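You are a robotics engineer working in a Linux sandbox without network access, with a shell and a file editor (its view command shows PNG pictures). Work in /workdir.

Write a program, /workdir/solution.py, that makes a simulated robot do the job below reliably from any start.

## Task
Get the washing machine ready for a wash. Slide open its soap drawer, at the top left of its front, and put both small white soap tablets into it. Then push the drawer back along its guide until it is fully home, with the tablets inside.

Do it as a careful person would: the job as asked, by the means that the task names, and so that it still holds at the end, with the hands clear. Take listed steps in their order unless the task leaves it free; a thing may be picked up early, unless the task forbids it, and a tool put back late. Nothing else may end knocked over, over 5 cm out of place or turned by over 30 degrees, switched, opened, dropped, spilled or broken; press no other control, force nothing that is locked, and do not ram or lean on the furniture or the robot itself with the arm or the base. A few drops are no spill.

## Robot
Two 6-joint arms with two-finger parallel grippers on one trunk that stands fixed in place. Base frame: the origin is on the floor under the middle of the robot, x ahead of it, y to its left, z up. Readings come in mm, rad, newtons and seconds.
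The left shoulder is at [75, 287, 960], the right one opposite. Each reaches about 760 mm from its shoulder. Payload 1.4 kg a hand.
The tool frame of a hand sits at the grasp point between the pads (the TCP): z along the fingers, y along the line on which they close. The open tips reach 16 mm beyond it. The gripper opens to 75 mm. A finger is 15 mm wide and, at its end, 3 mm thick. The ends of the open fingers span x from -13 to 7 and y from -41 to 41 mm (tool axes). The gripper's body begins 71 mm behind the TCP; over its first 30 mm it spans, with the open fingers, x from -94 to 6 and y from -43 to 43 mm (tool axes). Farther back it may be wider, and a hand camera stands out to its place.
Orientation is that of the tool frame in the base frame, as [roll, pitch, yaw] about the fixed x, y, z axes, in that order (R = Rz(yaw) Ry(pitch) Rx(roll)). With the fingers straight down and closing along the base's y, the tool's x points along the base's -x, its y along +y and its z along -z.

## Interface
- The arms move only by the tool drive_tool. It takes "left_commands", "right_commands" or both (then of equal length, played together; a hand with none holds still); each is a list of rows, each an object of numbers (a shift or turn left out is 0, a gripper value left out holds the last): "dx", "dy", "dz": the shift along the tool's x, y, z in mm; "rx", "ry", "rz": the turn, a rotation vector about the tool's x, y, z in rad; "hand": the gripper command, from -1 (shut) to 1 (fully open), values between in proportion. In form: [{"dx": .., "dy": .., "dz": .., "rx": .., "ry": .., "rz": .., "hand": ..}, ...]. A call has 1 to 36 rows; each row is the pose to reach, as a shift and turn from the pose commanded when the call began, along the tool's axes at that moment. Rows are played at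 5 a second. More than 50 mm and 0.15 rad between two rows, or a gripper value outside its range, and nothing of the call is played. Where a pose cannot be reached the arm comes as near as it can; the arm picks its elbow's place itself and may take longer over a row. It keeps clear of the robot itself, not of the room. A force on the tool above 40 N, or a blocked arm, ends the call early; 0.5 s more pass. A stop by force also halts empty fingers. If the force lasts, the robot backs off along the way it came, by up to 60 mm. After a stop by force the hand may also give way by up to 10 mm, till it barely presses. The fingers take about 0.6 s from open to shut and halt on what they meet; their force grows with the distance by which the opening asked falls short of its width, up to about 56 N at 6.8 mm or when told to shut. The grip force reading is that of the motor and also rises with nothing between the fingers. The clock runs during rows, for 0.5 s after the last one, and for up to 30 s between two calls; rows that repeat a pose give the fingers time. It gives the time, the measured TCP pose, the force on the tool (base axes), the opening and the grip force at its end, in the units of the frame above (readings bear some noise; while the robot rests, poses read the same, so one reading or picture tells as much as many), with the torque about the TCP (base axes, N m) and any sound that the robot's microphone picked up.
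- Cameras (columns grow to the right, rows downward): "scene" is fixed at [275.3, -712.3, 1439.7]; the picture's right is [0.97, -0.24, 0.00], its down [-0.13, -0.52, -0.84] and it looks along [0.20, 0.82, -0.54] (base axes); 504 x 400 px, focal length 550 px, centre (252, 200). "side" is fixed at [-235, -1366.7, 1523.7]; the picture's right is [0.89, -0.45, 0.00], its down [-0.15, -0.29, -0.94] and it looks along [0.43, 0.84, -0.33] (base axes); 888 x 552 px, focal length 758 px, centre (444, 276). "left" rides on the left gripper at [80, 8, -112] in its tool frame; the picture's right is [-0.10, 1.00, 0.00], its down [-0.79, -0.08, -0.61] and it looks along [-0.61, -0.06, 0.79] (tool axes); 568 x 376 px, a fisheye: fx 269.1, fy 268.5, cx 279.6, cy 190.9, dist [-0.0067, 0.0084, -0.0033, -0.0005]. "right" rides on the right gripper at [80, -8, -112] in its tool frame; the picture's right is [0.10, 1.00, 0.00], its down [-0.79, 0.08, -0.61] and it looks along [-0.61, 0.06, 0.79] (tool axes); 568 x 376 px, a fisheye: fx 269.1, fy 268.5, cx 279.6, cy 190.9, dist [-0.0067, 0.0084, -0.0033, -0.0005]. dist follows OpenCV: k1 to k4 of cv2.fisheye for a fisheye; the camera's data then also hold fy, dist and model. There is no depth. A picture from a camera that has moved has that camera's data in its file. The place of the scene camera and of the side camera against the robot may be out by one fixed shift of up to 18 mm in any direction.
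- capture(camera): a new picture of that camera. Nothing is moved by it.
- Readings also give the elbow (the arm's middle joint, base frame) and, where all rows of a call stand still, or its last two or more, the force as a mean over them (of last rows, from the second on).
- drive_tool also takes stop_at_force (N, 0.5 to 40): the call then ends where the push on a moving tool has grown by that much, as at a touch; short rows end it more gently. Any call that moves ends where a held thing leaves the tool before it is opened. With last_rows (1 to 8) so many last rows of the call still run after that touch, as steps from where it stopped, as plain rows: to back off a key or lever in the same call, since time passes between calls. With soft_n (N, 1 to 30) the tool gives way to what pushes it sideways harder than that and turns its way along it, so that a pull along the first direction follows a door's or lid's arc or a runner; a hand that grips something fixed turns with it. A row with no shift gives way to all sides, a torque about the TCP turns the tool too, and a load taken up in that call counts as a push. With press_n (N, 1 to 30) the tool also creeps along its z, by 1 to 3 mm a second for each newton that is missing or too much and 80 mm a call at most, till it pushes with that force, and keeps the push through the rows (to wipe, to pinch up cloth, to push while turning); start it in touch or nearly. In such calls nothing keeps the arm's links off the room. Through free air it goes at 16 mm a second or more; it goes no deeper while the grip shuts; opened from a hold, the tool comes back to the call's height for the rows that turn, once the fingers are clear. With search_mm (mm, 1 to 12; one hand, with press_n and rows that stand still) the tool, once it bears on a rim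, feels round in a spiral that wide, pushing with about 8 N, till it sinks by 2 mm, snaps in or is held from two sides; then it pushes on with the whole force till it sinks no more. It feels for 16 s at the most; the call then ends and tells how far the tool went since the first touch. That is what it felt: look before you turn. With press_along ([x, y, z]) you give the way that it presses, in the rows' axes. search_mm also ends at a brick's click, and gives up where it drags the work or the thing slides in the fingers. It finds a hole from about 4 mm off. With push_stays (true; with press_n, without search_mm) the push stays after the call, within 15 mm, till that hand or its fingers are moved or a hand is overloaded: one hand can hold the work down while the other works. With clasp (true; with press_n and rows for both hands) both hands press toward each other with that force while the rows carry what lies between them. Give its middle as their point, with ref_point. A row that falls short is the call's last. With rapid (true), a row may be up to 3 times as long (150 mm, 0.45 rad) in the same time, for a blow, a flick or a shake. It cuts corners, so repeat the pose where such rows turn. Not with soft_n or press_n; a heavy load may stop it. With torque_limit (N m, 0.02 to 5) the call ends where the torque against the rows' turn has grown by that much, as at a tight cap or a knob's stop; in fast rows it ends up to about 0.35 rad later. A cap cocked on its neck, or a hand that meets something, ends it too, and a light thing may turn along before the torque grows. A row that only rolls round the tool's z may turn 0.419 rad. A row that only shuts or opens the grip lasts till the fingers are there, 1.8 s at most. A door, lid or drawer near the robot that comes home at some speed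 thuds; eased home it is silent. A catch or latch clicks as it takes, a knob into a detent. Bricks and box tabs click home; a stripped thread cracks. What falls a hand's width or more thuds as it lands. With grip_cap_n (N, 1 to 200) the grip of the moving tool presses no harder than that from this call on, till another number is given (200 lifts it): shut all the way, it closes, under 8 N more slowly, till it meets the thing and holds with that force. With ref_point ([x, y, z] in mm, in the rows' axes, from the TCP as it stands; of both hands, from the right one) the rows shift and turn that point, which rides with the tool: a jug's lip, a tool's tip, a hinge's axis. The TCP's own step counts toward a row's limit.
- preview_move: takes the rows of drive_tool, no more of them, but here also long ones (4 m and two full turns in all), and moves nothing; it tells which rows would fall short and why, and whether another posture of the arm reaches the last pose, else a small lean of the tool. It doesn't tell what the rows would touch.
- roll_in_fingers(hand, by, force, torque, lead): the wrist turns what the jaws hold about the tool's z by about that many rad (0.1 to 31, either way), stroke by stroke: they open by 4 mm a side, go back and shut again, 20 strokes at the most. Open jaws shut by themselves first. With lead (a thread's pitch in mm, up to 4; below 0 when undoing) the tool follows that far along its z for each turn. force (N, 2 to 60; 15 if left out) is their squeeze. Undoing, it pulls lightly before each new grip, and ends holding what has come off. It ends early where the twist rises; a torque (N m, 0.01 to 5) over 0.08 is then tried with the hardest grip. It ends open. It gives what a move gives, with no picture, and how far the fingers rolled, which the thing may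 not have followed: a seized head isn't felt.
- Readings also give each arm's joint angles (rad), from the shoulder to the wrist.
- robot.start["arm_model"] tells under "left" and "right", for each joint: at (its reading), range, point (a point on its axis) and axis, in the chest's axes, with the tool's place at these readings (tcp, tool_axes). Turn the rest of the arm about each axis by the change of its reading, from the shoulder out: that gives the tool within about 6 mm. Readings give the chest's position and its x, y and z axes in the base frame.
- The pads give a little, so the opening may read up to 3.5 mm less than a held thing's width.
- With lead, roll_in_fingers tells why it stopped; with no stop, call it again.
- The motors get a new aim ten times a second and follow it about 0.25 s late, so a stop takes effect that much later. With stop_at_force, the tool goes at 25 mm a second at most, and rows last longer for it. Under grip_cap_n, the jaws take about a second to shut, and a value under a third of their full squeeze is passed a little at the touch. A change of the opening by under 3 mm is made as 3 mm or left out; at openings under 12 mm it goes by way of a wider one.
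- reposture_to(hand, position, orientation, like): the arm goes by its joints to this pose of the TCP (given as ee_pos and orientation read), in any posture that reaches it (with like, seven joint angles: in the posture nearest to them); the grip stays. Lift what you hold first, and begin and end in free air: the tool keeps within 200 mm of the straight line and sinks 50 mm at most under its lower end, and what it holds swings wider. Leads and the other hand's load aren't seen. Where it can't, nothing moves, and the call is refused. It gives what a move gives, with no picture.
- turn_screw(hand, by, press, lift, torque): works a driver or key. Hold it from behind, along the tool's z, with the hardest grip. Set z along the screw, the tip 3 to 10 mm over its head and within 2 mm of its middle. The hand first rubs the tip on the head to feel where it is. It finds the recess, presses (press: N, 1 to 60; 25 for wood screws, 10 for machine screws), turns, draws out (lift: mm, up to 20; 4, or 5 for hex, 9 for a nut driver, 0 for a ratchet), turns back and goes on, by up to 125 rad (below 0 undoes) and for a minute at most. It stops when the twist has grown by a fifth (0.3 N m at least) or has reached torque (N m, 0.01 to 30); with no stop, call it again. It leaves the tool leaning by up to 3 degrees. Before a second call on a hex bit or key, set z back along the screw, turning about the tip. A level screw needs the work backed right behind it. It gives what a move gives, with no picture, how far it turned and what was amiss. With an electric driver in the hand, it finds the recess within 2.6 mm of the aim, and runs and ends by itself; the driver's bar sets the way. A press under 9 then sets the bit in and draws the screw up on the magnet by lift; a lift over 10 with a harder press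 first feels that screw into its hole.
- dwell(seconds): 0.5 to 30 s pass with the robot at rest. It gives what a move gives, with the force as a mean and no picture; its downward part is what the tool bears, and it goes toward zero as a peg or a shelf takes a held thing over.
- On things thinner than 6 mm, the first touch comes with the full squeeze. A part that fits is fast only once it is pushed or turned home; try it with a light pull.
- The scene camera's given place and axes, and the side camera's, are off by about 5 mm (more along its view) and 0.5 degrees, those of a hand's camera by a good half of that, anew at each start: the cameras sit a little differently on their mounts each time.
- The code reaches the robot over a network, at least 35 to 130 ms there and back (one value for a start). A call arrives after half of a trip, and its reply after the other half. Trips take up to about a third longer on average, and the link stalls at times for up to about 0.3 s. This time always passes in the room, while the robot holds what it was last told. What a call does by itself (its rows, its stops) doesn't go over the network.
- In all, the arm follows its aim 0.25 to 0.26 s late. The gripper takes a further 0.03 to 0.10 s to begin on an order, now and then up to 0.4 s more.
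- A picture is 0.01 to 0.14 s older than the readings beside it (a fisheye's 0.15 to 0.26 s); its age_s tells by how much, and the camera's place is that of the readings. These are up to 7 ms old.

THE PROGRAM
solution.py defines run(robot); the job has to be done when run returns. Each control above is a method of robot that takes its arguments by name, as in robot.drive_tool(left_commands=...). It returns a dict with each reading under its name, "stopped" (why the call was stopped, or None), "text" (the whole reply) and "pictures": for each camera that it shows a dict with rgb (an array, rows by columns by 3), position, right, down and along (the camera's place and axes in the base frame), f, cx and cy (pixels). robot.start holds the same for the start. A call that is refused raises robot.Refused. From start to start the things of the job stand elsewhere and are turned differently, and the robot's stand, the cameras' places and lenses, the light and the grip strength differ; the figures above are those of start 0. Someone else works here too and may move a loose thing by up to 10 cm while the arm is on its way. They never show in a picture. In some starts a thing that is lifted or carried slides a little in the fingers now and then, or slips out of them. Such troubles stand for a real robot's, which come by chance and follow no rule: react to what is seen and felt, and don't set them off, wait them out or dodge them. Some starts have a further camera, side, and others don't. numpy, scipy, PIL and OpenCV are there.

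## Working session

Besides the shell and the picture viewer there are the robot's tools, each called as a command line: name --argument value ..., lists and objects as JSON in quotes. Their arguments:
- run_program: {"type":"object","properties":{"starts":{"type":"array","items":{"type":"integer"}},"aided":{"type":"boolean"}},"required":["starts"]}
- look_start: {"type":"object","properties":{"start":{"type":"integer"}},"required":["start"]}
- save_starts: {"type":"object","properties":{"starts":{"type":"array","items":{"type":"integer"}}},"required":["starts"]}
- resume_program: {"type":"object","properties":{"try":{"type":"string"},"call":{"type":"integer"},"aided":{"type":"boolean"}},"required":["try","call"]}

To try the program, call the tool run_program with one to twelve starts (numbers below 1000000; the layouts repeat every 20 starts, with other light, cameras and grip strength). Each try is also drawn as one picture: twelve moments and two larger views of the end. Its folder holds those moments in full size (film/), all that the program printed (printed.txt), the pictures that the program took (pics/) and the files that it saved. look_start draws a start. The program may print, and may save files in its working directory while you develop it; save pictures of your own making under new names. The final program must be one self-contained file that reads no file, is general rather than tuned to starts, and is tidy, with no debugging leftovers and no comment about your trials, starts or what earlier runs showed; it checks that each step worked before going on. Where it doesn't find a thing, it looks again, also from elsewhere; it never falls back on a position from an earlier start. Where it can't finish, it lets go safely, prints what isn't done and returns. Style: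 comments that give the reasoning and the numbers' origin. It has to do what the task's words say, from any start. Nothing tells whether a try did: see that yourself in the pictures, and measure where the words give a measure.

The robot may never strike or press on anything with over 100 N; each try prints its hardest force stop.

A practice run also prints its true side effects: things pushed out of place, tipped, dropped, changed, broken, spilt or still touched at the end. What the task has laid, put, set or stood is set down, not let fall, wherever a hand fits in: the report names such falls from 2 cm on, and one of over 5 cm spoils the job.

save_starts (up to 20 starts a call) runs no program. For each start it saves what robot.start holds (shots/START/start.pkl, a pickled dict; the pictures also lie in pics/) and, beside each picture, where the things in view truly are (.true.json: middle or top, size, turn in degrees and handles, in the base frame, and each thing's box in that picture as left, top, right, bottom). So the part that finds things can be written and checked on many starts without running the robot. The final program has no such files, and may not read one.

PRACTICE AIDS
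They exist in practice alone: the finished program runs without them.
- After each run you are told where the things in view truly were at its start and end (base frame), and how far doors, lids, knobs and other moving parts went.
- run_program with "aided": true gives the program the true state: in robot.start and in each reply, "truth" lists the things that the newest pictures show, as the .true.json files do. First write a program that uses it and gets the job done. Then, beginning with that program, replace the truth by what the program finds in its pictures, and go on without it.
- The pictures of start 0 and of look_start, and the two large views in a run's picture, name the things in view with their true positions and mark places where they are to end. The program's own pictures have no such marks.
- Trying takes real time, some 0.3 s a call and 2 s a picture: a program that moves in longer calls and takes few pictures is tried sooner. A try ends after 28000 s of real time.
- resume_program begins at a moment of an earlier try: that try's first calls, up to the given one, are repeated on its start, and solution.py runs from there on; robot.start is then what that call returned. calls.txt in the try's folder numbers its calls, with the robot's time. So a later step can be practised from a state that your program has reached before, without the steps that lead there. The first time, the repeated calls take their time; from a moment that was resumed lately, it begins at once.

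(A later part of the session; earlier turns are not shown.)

View /workdir/pics/v.png

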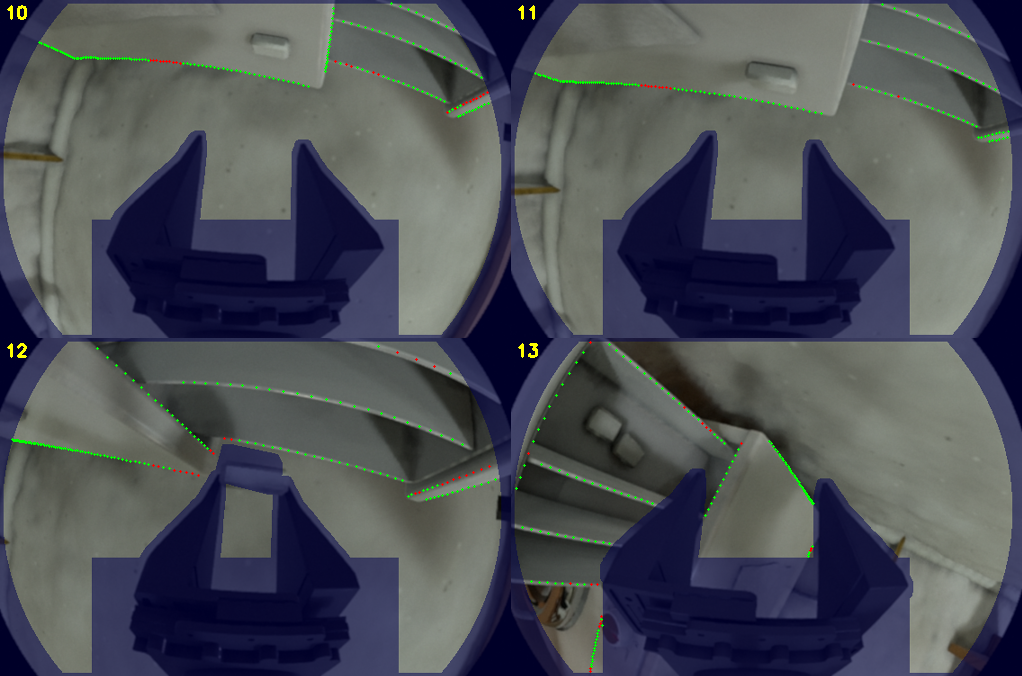

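```bash
cd /workdir/dev; wc -l p*.py; cat build.sh; cat p1.py
```

```text
   442 p1.py
   431 p1_old.py
   128 p2.py
    68 p2_outline.py
   106 p2_r2.py
   389 p3.py
   381 p4.py
    54 plan0.py
  1999 total
#!/bin/bash
cd /workdir/dev
cat p1.py p2.py p3.py p4.py > ../solution.py
if [ "$1" != final ]; then echo "USE_TRUTH=${1:-False}" >> ../solution.py; cat harness.py >> ../solution.py; fi
python3 -c "import ast;ast.parse(open('/workdir/solution.py').read())"
"""Put two soap tablets into the drawer of a washing machine and push it home.

The left hand pinches the drawer's handle, draws it out and keeps hold of it,
the right hand brings the tablets, and the left hand pushes the drawer home.

The arms are soft and their readings are off by millimetres and degrees, which
is as much as a tablet is high. So before each close approach the hand's own
camera is matched against a line drawing of the machine, and all plans are made
in the machine's frame: origin on the floor under the front of the shut
drawer's handle, u to the right, d into the machine, z up. Lengths are in mm.
"""
import cv2
import numpy as np
from scipy.ndimage import map_coordinates
from scipy.spatial.transform import Rotation

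DEG = np.pi / 180


class Trouble(Exception):
    """A step failed in a way that its own retries could not mend."""


# ------------------------------------------------------------------ geometry
# Poses are 4 x 4 matrices. All helpers also take stacks of them.

def pose(position, axes):
    position, axes = np.asarray(position, float), np.asarray(axes, float)
    result = np.zeros(np.broadcast_shapes(position.shape[:-1], axes.shape[:-2]) + (4, 4))
    result[..., :3, :3], result[..., :3, 3], result[..., 3, 3] = axes, position, 1
    return result


def turned(vector):
    return Rotation.from_rotvec(vector).as_matrix()


def yawed(angle):
    return turned(np.multiply.outer(angle, [0, 0, 1]))


def nudge(step):
    """The pose for a shift (first three numbers) and a rotation vector (last three)."""
    return pose(step[..., :3], turned(step[..., 3:6]))


def step_between(start, end):
    """The shift and rotation vector that lead from one pose to another, in its axes."""
    relative = np.linalg.inv(start) @ end
    return np.r_[relative[:3, 3], Rotation.from_matrix(relative[:3, :3]).as_rotvec()]


def placed(where, points):
    """Points (n x 3) given in a pose's own frame, in the frame around it."""
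    return np.asarray(points) @ np.swapaxes(where[..., :3, :3], -1, -2) + where[..., None, :3, 3]


def shifted(where, shift):
    return pose(where[..., :3, 3] + shift, where[..., :3, :3])


def aimed(heading, tilt, roll=0.0):
    """Tool axes: fingers tilted from straight down toward a heading, the camera
    under them, and then rolled about their own length."""
    return yawed(heading) @ turned(np.multiply.outer(np.pi - tilt, [0, 1, 0])) @ yawed(roll)


def along_line(corners, spacing):
    """Evenly spread points on a polyline, with its direction at each."""
    corners = np.asarray(corners, float)
    points, directions = [], []
    for a, b in zip(corners[:-1], corners[1:]):
        length = np.linalg.norm(b - a)
        count = max(1, round(length / spacing))
        points.append(a + np.outer((np.arange(count) + 0.5) / count, b - a))
        directions.append(np.tile((b - a) / length, (count, 1)))
    return np.vstack(points), np.vstack(directions)


def evolve(score, population, rounds, keep=60):
    """The fittest rows of a population, best first, after some rounds of breeding.

    Children differ from a parent by the difference of two others, so the search
    narrows by itself and needs no step sizes."""
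    random = np.random.default_rng(0)
    for _ in range(rounds):
        best = population[np.argsort(-score(population))[:keep]]
        a, b, c = best[random.integers(keep, size=(3, 12 * keep))]
        population = np.vstack([best, a + random.uniform(0.1, 0.8, (len(a), 1)) * (b - c)])
    return population[np.argsort(-score(population))[:keep]]


# --------------------------------------------------------------- the machine
# Its sizes were measured from pictures of it; only its place is unknown.

TOP, FRONT, BACK, LEFT, RIGHT = 850.0, 24.9, 573.0, -107.1, 484.0
TRAVEL = 200.0
TRAY_FLOOR, TRAY_RIM, TRAY_FRONT = 741.0, 815.0, 46.4
TRAY_WALLS = (-80.6, 4.5, 48.3, 88.9)       # the wide compartment is the first
PANEL = (-105.9, 107.2, 731.5, 824.0)       # the drawer's front: left, right, bottom, top
PANEL_BACK = 43.0
HANDLE = (-60.0, 60.9, 744.1, 767.1)
HANDLE_FRONT = -2.4
DISPLAY = (314.4, 457.4, 782.9, 811.4)
DISPLAY_FRONT = 21.9
DIAL, DIAL_RADIUS = (185.0, 2.7, 776.0), 20.2
SEAMS = (727.6, 829.0, 109.0)               # round the control strip: lower, upper, upright
TABLET = np.array([36.0, 24.0, 14.0])
CHAMFER = 3.3                               # on all of a tablet's edges

# How a line shows: any change of brightness, the border of something dark
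# (drawn anticlockwise as seen), a thin dark line, a thin bright line.
STEP, BORDER, GROOVE, RIDGE = range(4)


class Drawing:
    """Points on lines, each with the line's direction, its kind, and whether it
    rides with the drawer."""

    def __init__(self, lines, spacing):
        parts = [along_line(corners, spacing) for corners, _, _ in lines]
        counts = [len(points) for points, _ in parts]
        self.points = np.vstack([points for points, _ in parts])
        self.directions = np.vstack([directions for _, directions in parts])
        self.kinds = np.repeat([kind for _, kind, _ in lines], counts)
        self.rides = np.repeat([rides for _, _, rides in lines], counts)

    def keep(self, chosen):
        for name in ("points", "directions", "kinds", "rides"):
            setattr(self, name, getattr(self, name)[chosen])
        return self

    def at(self, opening):
        return self.points - np.multiply.outer(np.multiply.outer(opening, self.rides), [0, 1, 0])


def upright_rectangle(sides, depth):
    left, right, bottom, top = sides
    return [(left, depth, bottom), (right, depth, bottom), (right, depth, top),
            (left, depth, top), (left, depth, bottom)]


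def machine_drawing(opening, from_front):
    """The lines of the machine that show in any light, seen from in front of the
    handle or else from above. Its edges are rounded, so their outlines lie a
    millimetre or two off the faces' planes."""
    lower, upper, upright = SEAMS
    shut = opening < 30
    seam_start = (LEFT if shut else upright) + 8
    angles = np.linspace(0, 2 * np.pi, 17)
    dial = DIAL + DIAL_RADIUS * np.c_[np.cos(angles), 0 * angles, np.sin(angles)]
    fixed = [([(seam_start, FRONT, z), (RIGHT - 12, FRONT, z)], GROOVE) for z in (lower, upper)]
    fixed += [([(u, FRONT + 2, 560), (u, FRONT + 2, 720)], STEP) for u in (LEFT - 3.8, RIGHT)]
    fixed += [(upright_rectangle(DISPLAY, DISPLAY_FRONT), BORDER), (dial, BORDER)]
    riding = []
    if from_front:
        left, right, _, top = HANDLE
        riding += [(upright_rectangle(HANDLE, HANDLE_FRONT), STEP),
                   ([(left, HANDLE_FRONT, top), (left, FRONT, top),
                     (right, FRONT, top), (right, HANDLE_FRONT, top)], STEP)]
    else:
        outline = [(LEFT, FRONT + 15), (LEFT, BACK), (LEFT + 200, BACK)]
        fixed.append(([(u, d, TOP - 0.3) for u, d in outline], STEP))
    if shut:
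        fixed.append(([(upright, FRONT, lower + 5), (upright, FRONT, upper - 5)], GROOVE))
    else:
        left, right, bottom, top = PANEL
        fixed.append(([(LEFT + 15, FRONT + 1.5, upper + 0.8), (upright - 10, FRONT + 1.5, upper + 0.8)], STEP))
        riding += [([(u, TRAY_FRONT + 6, TRAY_RIM + z), (u, TRAY_FRONT + 170, TRAY_RIM + z)], RIDGE)
                   for u, z in zip(TRAY_WALLS, (1.6, -1, -1, 0.2))]
        riding += [([(u, FRONT + 2, bottom + 6), (u, FRONT + 2, top - 8)], STEP) for u in (left, right)]
        across = [(PANEL_BACK, top + 1), (FRONT, bottom)] + [(FRONT - 1.7, top - 0.6)] * (not from_front)
        riding += [([(left + 10, d, z), (right - 5, d, z)], STEP) for d, z in across]
    return Drawing([line + (0,) for line in fixed] + [line + (1,) for line in riding], 7)


def in_sight(eye, points, opening):
    """Which points no part of the machine hides. The parts are drawn a little
    small, so that they do not hide their own edges."""
    back = PANEL_BACK - opening
    parts = [((LEFT + 2, FRONT + 3, 0), (RIGHT - 1, BACK - 3, TOP - 4)),
             ((PANEL[0] + 1, FRONT + 2.5 - opening, PANEL[2] + 1), (PANEL[1] - 1, back - 1, PANEL[3] - 1)),
             ((HANDLE[0] + 1, HANDLE_FRONT + 1 - opening, HANDLE[2] + 1),
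              (HANDLE[1] - 1, FRONT - 1 - opening, HANDLE[3] - 1)),
             (np.add(DIAL, (-20, 2, -20)), np.add(DIAL, (20, FRONT, 20)))]
    parts += [((u - 1, back, TRAY_FLOOR), (u + 1, FRONT + 5, TRAY_RIM - 3)) for u in TRAY_WALLS]
    parts.append(((TRAY_WALLS[0], back, TRAY_FLOOR - 4), (TRAY_WALLS[-1], FRONT + 5, TRAY_FLOOR - 1)))
    rays = points - eye + 1e-9
    seen = np.ones(rays.shape[:-1], bool)
    for low, high in parts:
        a, b = (low - eye) / rays, (high - eye) / rays
        enter, leave = np.minimum(a, b).max(-1), np.maximum(a, b).min(-1)
        seen &= (enter > leave) | (enter > 1) | (leave < 0)
    return seen


# ------------------------------------------------------------------ pictures

# One finger as its camera sees it (tool axes, y from the pad outward), measured
# on the gripper: down its back to the tip, and up the inner edge.
FINGER_OUTLINE = np.array([(7, 23.4, -50.9), (7, 7.5, -12.7), (7, 2.7, 14), (7, 0, 14),
                           (-5.2, 0, 14), (-22.7, 0, -9), (-40.4, 0, -37)])


def both_fingers(points, gap):
    one = np.asarray(points, float) + [0, gap / 2, 0]
    return one, one * [1, -1, 1]


class View:
    """A picture from a hand's camera, with the means to match lines in it."""

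    HEADINGS = 16

    def __init__(self, picture):
        self.picture = picture
        self.rgb = np.asarray(picture["rgb"], np.float32)
        # In log brightness a contrast is the same in dim and in bright light.
        self.grey = np.log(cv2.GaussianBlur(self.rgb.mean(2), (0, 0), 0.6) + 10)
        rows, columns = np.indices(self.grey.shape)
        # The lens is black from a little over one radian off its axis.
        self.free = np.hypot(columns - picture["cx"], rows - picture["cy"]) < 1.03 * picture["f"]
        self.free[:4] = self.free[-4:] = self.free[:, :4] = self.free[:, -4:] = False

    def project(self, camera, points):
        """Pixels of points for a camera at that pose (OpenCV's fisheye model)."""
        x, y, z = np.moveaxis((points - camera[..., None, :3, 3]) @ camera[..., :3, :3], -1, 0)
        radius = np.hypot(x, y) + 1e-9
        angle = np.minimum(np.arctan2(radius, z), 1.5)
        scale = angle * np.polyval([*self.picture["dist"][::-1], 1], angle * angle) / radius
        return np.stack([self.picture["cx"] + self.picture["f"] * scale * x,
                         self.picture["cy"] + self.picture["fy"] * scale * y], -1)

    def normals(self, camera, points, directions):
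        run = self.project(camera, points + 0.1 * directions) - self.project(camera, points)
        run /= np.linalg.norm(run, axis=-1, keepdims=True) + 1e-9
        return np.stack([-run[..., 1], run[..., 0]], -1)

    def index(self, pixels):
        rows, columns = self.grey.shape
        return (np.clip(pixels[..., 1] + 0.5, 0, rows - 1).astype(int),
                np.clip(pixels[..., 0] + 0.5, 0, columns - 1).astype(int))

    def heading(self, normals):
        angle = np.arctan2(normals[..., 1], normals[..., 0])
        return np.round(angle * self.HEADINGS / (2 * np.pi)).astype(int) % self.HEADINGS

    def hide_hand(self, mount, gap, load=()):
        """Leave out what the fingers, the gripper's body and a load (its corners) cover."""
        covered = np.zeros(self.grey.shape, np.uint8)
        outline = np.vstack([FINGER_OUTLINE, [(-75, 0, -47), (-96, 0, -64), (7, 25, -64)]])
        for finger in both_fingers(outline, gap):
            pixels = self.project(mount, along_line(np.vstack([finger, finger[:1]]), 3)[0])
            cv2.fillPoly(covered, [np.int32(pixels)], 1)
        (left, top), (right, _) = np.int32(self.project(mount, np.array([(7, -62, -59), (7, 62, -59.0)])))
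        covered[top:, left:right] = 1
        if len(load):
            cv2.fillConvexPoly(covered, cv2.convexHull(np.int32(self.project(mount, load))), 1)
        self.free &= cv2.dilate(covered, np.ones((11, 11))) == 0

    def line_maps(self, reach, half):
        """For each kind of line and each heading of its normal: how clearly such
        a line passes within reach of a pixel, from 0 to 1 (0.5 at contrast half)."""
        smooth = cv2.GaussianBlur(self.grey, (0, 0), 0.9)
        gy, gx = np.gradient(smooth)
        (gxy, gxx), gyy = np.gradient(gx), np.gradient(gy, axis=0)
        maps = np.zeros((4, self.HEADINGS) + smooth.shape, np.float32)
        disc = cv2.getStructuringElement(cv2.MORPH_ELLIPSE, (2 * reach + 1,) * 2)
        for k in range(self.HEADINGS):
            angle = 2 * np.pi * k / self.HEADINGS
            c, s = np.float32(np.cos(angle)), np.float32(np.sin(angle))
            rise, sideways = c * gx + s * gy, np.abs(c * gy - s * gx)
            bend = 3 * (c * c * gxx + 2 * c * s * gxy + s * s * gyy)
            for kind, contrast in ((BORDER, rise - sideways), (GROOVE, bend - np.abs(rise) - sideways),
                                   (RIDGE, -bend - np.abs(rise) - sideways)):
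                contrast = np.maximum(3 * contrast, 0) * self.free
                near = cv2.dilate(contrast / (contrast + half), disc)
                maps[kind, k] = cv2.GaussianBlur(near, (0, 0), 0.5 + reach / 2)
        maps[STEP] = np.maximum(maps[BORDER], np.roll(maps[BORDER], self.HEADINGS // 2, 0))
        return maps

    def nearest_lines(self, pixels, normals, kinds, reach):
        """How far along its normal each point's line really lies, and its contrast."""
        offsets = np.arange(-reach - 2, reach + 2.01, 0.25)
        runs = normals[:, None, None, ::-1] * [1, -1] * np.arange(-2, 3)[:, None]
        grid = pixels[:, None, None] + offsets[:, None, None] * normals[:, None, None] + runs
        profile = map_coordinates(self.grey, [grid[..., 1], grid[..., 0]], order=1, mode="nearest").mean(2)
        before, middle, after = profile[:, :-16], profile[:, 8:-8], profile[:, 16:]
        rise = profile[:, 12:-4] - profile[:, 4:-12]
        contrast = np.choose(kinds[:, None], [np.abs(rise), rise, np.minimum(before, after) - middle,
                                              middle - np.maximum(before, after)])
        best = contrast.argmax(1)
        inside = (best > 0) & (best < contrast.shape[1] - 1)
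        return offsets[8:-8][best], np.maximum(contrast.max(1), 0) * inside

    def fit(self, scene, drawing, guess, mean, covariance, reaches, clear=0.12):
        """Adjust some unknowns till a drawing lies on the picture's lines.

        scene(unknowns) gives the camera's pose and the drawing's points; mean and
        covariance say what is known beforehand. Returns the unknowns, their new
        covariance and, for each point, how well a line bears it out (0 to 1)."""
        unknowns, prior = np.array(guess, float), np.linalg.inv(covariance)
        probes = 1e-3 * np.sqrt(np.diag(covariance))
        for reach in reaches:
            camera, points = scene(unknowns)
            pixels, normals = self.project(camera, points), self.normals(camera, points, drawing.directions)
            offsets, contrast = self.nearest_lines(pixels, normals, drawing.kinds, reach)
            trust = np.minimum(contrast / clear, 1) * self.free[self.index(pixels)]
            moved = self.project(*scene(unknowns + np.diag(probes))) - pixels
            slopes = (moved * normals).sum(-1).T / probes
            change, misfit = np.zeros(len(unknowns)), offsets
            for _ in range(6):
                support = trust / (1 + (3 * misfit / reach) ** 2)
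                # Neighbouring points err alike, so each counts as good to half the reach only.
                weighted = slopes.T * support / (reach / 2) ** 2
                information = weighted @ slopes + prior
                change = np.linalg.solve(information, weighted @ offsets + prior @ (mean - unknowns))
                misfit = offsets - slopes @ change
            unknowns += change
        return unknowns, np.linalg.inv(information), support


def find_mount(view, nominal, gap):
    """The camera's pose on its gripper. The given one is off by about 2.5 mm and
    0.3 degrees; the dark fingers in the picture tell the rest."""
    one, other = both_fingers(FINGER_OUTLINE, gap)
    drawing = Drawing([(one, BORDER, 0), (other[::-1], BORDER, 0)], 3.5)
    spread = np.diag(np.square([3, 3, 3, 0.3 * DEG, 0.3 * DEG, 0.3 * DEG]))
    error, _, support = view.fit(lambda e: (nominal @ nudge(e), drawing.points), drawing,
                                 np.zeros(6), np.zeros(6), spread, (14, 10, 6, 4, 3, 2))
    return nominal @ nudge(error), support.mean()


# The share of the drawing that has to lie on lines of a picture. The right pose
# gives a third to nine tenths, by the light; a wrong one a quarter at the most.
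MATCH = 0.3


class Belief:
    """Where one hand stands to the machine, kept up as by a Kalman filter.

    The state is the machine's place and yaw in the arm's readings (0-3), the
    shift and turn of the true tool from the read one (4-9), and how far the
    drawer is out (10)."""

    # The readings are off by some mm and 2 to 6 degrees, all axes together.
    FRESH = np.array([25, 25, 4, 6 * DEG, 6, 6, 6, 2.5 * DEG, 2.5 * DEG, 2.5 * DEG, 2])

    def __init__(self, state, spread):
        self.state, self.covariance = np.array(state, float), np.diag(np.square(spread))

    @staticmethod
    def machine(state):
        return pose(state[..., :3], yawed(state[..., 3]))

    @classmethod
    def true_tool(cls, state, reading):
        """The tool's pose in the machine's frame when the arm reads this pose."""
        return np.linalg.inv(cls.machine(state)) @ reading @ nudge(state[..., 4:10])

    def reading_for(self, tool):
        return self.machine(self.state) @ tool @ np.linalg.inv(nudge(self.state[4:10]))

    def loosen(self, step):
        """The arm's error changes with its posture: the more, the farther it went."""
        way = np.linalg.norm(step[:3]) / 200 + np.linalg.norm(step[3:])
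        self.covariance[4:10, 4:10] += np.diag(np.repeat([1.5 + 2 * way, (0.4 + 0.7 * way) * DEG], 3) ** 2)

    def set_opening(self, opening, spread):
        self.state[10], self.covariance[10], self.covariance[:, 10] = opening, 0, 0
        self.covariance[10, 10] = spread ** 2

    def update(self, view, reading, mount, from_front, guesses=None):
        """Match the machine's drawing to a picture. Returns the share of its points
        that lie on lines there; the belief changes only if that is convincing."""
        drawing = machine_drawing(self.state[10], from_front)

        def scene(state):
            return self.true_tool(state, reading) @ mount, drawing.at(state[..., 10])

        def surprise(states):
            off = states - self.state
            return (off @ np.linalg.inv(self.covariance) * off).sum(-1) / 2

        camera, points = scene(self.state)
        drawing.keep(in_sight(camera[:3, 3], points, self.state[10])
                     & view.free[view.index(view.project(camera, points))])
        if len(drawing.points) < 25:
            return 0.0
        headings = view.heading(view.normals(*scene(self.state), drawing.directions))
        # Blurred maps first: the drawing may start some 30 pixels off its lines.
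        maps = [view.line_maps(reach, 0.1) for reach in (4, 1)]

        def search(states):
            for lines in maps:
                states = evolve(lambda some: lines[(drawing.kinds, headings) + view.index(view.project(*scene(some)))]
                                .sum(-1) - surprise(some) / 2, states, 3)
            return [view.fit(scene, drawing, guess, self.state, self.covariance, (5, 4, 3, 2.5, 2.5))
                    for guess in states[:24:4]]

        # A poor match may mean that the arm is farther off than expected: then search wider.
        fits, random = [], np.random.default_rng(0)
        for width in (1, 1.6, 2.2):
            fits += search(random.multivariate_normal(self.state, width ** 2 * self.covariance, 6000)
                           if guesses is None else guesses)
            state, covariance, support = max(fits, key=lambda fit: fit[2].sum() - surprise(fit[0]) / 2)
            if support.mean() > 0.55 or guesses is not None:
                break
        if support.mean() > MATCH:
            self.state, self.covariance = state, covariance
        return support.mean()


def find_machine(view, reading, mount):
    """A first belief from the two dark marks on the white control strip, the
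    display and the copper dial; None if the machine's lines do not bear it out."""
    display = [(u, DISPLAY_FRONT, np.mean(DISPLAY[2:])) for u in np.linspace(*DISPLAY[:2], 7)[1:-1]]
    dial = np.add(DIAL, [(0, 0, 0), (10, 0, 0), (-10, 0, 0), (0, 0, 8), (0, 0, -8)])
    by_display = [(u, FRONT, z) for u, z in ((245, 795), (285, 795), (370, 750), (410, 750), (350, 840), (420, 840))]
    by_dial = [(u, FRONT, z) for u, z in ((125, 776), (245, 776), (185, 840), (185, 715), (50, 795), (-50, 795))]
    marks = np.vstack([display, dial, by_display, by_dial])
    # Copper is dark in the blue channel.
    blue = np.log(cv2.GaussianBlur(view.rgb[..., 2], (0, 0), 2) + 10)

    def score(states):
        where = view.index(view.project(Belief.true_tool(states, reading) @ mount, marks))
        shade, hidden = blue[where], ~view.free[where]
        dark, light = np.where(hidden, 6, shade)[:, :10], np.where(hidden, 3, shade)[:, 10:]
        strip = light.mean(1) - light.std(1)
        return (np.minimum(strip - dark[:, :5].mean(1), 1.2) + np.minimum(strip - dark[:, 5:].mean(1), 0.8)
                + 0.5 * strip - 0.02 * np.square(states[:, 4:] / Belief.FRESH[4:]).sum(1))

    # Anywhere within the arms' reach, its front more or less toward the robot.
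    random = np.random.default_rng(0)
    states = random.normal(0, Belief.FRESH, (150000, 11))
    states[:, [0, 1, 3]] = random.uniform([400, -350, -160 * DEG], [850, 250, -70 * DEG], (len(states), 3))
    states = evolve(score, states, 4, keep=150)
    belief = Belief(np.r_[states[0, :4], np.zeros(7)], Belief.FRESH * np.r_[2, 2, 1, 2, np.ones(7)])
    belief.state = states[0]
    guesses = states[random.integers(40, size=6000)] + random.normal(0, Belief.FRESH / 4, (6000, 11))
    quality = belief.update(view, reading, mount, True, guesses)
    return belief if quality > MATCH else None
```

```bash
cd /workdir/dev; cat p2.py
```

```text
# --------------------------------------------------------------- the tablets
# A tablet is (u, d, z of its underside, yaw, likeness). White on white, it differs
# from the machine by a few percent only, too little for edges. So the shading of a
# whole patch of the picture is compared with that of a chamfered block.

def tablet_pose(tablets):
    return pose(tablets[..., :3] + [0, 0, TABLET[2] / 2], yawed(tablets[..., 3]))


TABLET_CORNERS = TABLET / 2 * [(x, y, z) for z in (-1, 1) for x, y in ((-1, -1), (1, -1), (1, 1), (-1, 1))]
# The 26 facets of a tablet: facet . point <= limit holds inside it.
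FACETS = np.array([facet for facet in np.ndindex(3, 3, 3) if facet != (1, 1, 1)]) - 1.0
FACET_LIMITS = np.abs(FACETS) @ (TABLET / 2 - CHAMFER) + CHAMFER


def tablet_pictures(tablet, eye, rays):
    """Three pictures that add up to a tablet's log brightness in any light: its looks
    in even light, and what light along either of its axes adds. Also where it is."""
    where = tablet_pose(tablet)
    eye, rays = placed(np.linalg.inv(where), [eye])[0], rays @ where[:3, :3]
    height = FACET_LIMITS - FACETS @ eye
    nearness, front = rays @ FACETS.T / height, height < 0
    hit = nearness[..., front].min(-1) > nearness[..., ~front].max(-1)
    normals = FACETS[front] / np.linalg.norm(FACETS[front], axis=1, keepdims=True)
    x, y, z = np.moveaxis(normals[nearness[..., front].argmin(-1)], -1, 0) * hit
    ground = (eye - rays * (eye[2] + TABLET[2] / 2) / np.minimum(rays[..., 2:], -1))[..., :2]
    distance = np.linalg.norm(np.maximum(np.abs(ground) - TABLET[:2] / 2 + CHAMFER, 0), axis=-1)
    # Measured on tablets: the top is 7 % brighter than the machine, the sides are 11 %
    # darker, and so is a soft shadow that fades within some 4 mm.
    even = np.where(hit, 0.22 * z - 0.15 + 0.04 * (z > 0) * np.hypot(x, y), -0.16 * np.exp(-distance / 4))
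    return np.float32(np.stack([even, x, y], -1)), hit


def blurred(image, width):
    return cv2.GaussianBlur(image, (0, 0), width, borderType=cv2.BORDER_REPLICATE)


def ends_agree(found, expected, near):
    """How well two patches correlate along the direction in which the first changes
    least. A straight edge can pass for a tablet's side, but it has no ends."""
    found, expected = (np.array(np.gradient(blurred(patch, 1)))[:, near] for patch in (found, expected))
    least = np.linalg.eigh(found @ found.T)[1][:, 0]
    a, b = least @ found, least @ expected
    return max(a @ b, 0) / (np.linalg.norm(a) * np.linalg.norm(b) + 1e-9)


def match_tablet(view, place, yaws, reach, spacing):
    """The best tablet within reach of a place (mm, across the line of sight). Its likeness
    is the share of the detail that it explains, times the agreement of its ends."""
    eye, middle = view.camera[:3, 3], place + [0, 0, TABLET[2] / 2]
    ahead = (middle - eye) / np.linalg.norm(middle - eye)
    sideways = np.cross(ahead, [0, 0, 1])
    axes = np.array([sideways, np.cross(ahead, sideways)]) / np.linalg.norm(sideways)
    half, more = round(28 / spacing), round(reach / spacing)
    rows, columns = np.mgrid[-half - more:half + more + 1, -half - more:half + more + 1]
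    rays = middle - eye + spacing * np.dstack([columns, rows]) @ axes

    def at_height(z):
        return eye + rays * (z - eye[2]) / np.minimum(rays[..., 2:], -1)

    pixels = view.project(view.camera, eye + rays)
    seen = np.float32(view.free[view.index(pixels)] & in_sight(eye, at_height(place[2] + TABLET[2]), view.opening))
    shade = cv2.remap(view.grey, np.float32(pixels), None, cv2.INTER_LINEAR)
    # Only detail between about 1 and 4 mm counts: finer is grain, broader is other things' shadow.
    fine, broad = 0.8 / spacing, 4 / spacing
    detail = seen * (blurred(shade, fine) - blurred(shade * seen, broad) / (blurred(seen, broad) + 1e-3))
    # Stronger edges than a tablet's own are toned down.
    detail = 0.06 * np.arcsinh(detail / 0.06)
    cuts = np.lib.stride_tricks.sliding_window_view(detail, (2 * half + 1,) * 2).reshape(-1, 2 * half + 1, 2 * half + 1)
    places = at_height(middle[2])[half:-half, half:-half, :2].reshape(-1, 2)
    lens = 0.9 * np.linalg.norm(middle - eye) / view.picture["f"] / spacing
    matches = []
    for yaw in yaws:
        pictures, hit = tablet_pictures(np.r_[place, yaw], eye, rays[more:-more, more:-more])
        pictures = blurred(pictures, np.hypot(fine, lens)) - blurred(pictures, np.hypot(broad, lens))
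        near = cv2.distanceTransform(np.uint8(~hit), cv2.DIST_L2, 3) * spacing < 5
        terms, found = pictures[near], cuts[:, near]
        weights = found @ terms @ np.linalg.inv(terms.T @ terms + 0.01 * np.eye(3, dtype=np.float32))
        # No light makes a tablet much fainter than that.
        weights[:, 0] = np.maximum(weights[:, 0], 0.7)
        grain = 0.006 ** 2
        shares = 1 - (np.square(found - weights @ terms.T).mean(1) + grain) / (np.square(found).mean(1) + grain)
        best = shares.argmax()
        likeness = shares[best] * ends_agree(cuts[best], pictures @ weights[best], near)
        matches.append(np.r_[places[best], place[2], yaw, likeness])
    return max(matches, key=lambda tablet: tablet[4])


# A tablet by itself has a likeness of 0.4 to 0.7, one that touches the other about
# half of that. The hem of a cloth reaches 0.25 at its likest spot and 0.07 elsewhere.
PLAIN, FAINT, TRACE = 0.3, 0.2, 0.12


def apart(tablet, other):
    return np.linalg.norm(tablet[:2] - other[:2])


def distinct(tablets):
    """Without the later sightings of each: two tablets lie at least their width apart."""
    kept = []
    for tablet in tablets:
        if all(apart(tablet, other) > TABLET[1] - 4 for other in kept):
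            kept.append(tablet)
    return kept


def find_tablets(view, level, area, least):
    """The tablets that lie at a level within an area (least and most u, then d), likest first."""
    u, d = np.meshgrid(*(np.linspace(a, b, 2 * int((b - a) / 36) + 3)[1::2] for a, b in (area[:2], area[2:])))
    places = np.c_[u.ravel(), d.ravel(), np.full(u.size, level)]
    places = places[view.free[view.index(view.project(view.camera, places))]]
    rough = [match_tablet(view, place, np.arange(0, np.pi, 20 * DEG), 18, 1.5) for place in places]
    fine = [match_tablet(view, tablet[:3], np.arange(0, np.pi, 7.5 * DEG), 6, 1.0)
            for tablet in rough if tablet[4] > least / 2]
    return distinct(tablet for tablet in sorted(fine, key=lambda tablet: -tablet[4])
                    if tablet[4] > least and area[0] < tablet[0] < area[1] and area[2] < tablet[1] < area[3])


def find_again(view, tablet, others):
    """A tablet on the top as it shows in a new picture; None if it is gone. Just where
    and as it lay before, a trace of it is proof enough."""
    for found in find_tablets(view, TOP, np.repeat(tablet[:2], 2) + [-35, 35, -35, 35], 0.85 * PLAIN):
        if all(apart(found, tablet) < apart(found, other) for other in others):
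            return found
    found = match_tablet(view, tablet[:3], tablet[3] + np.linspace(-15, 15, 5) * DEG, 5, 1.0)
    return found if found[4] > TRACE else None
```

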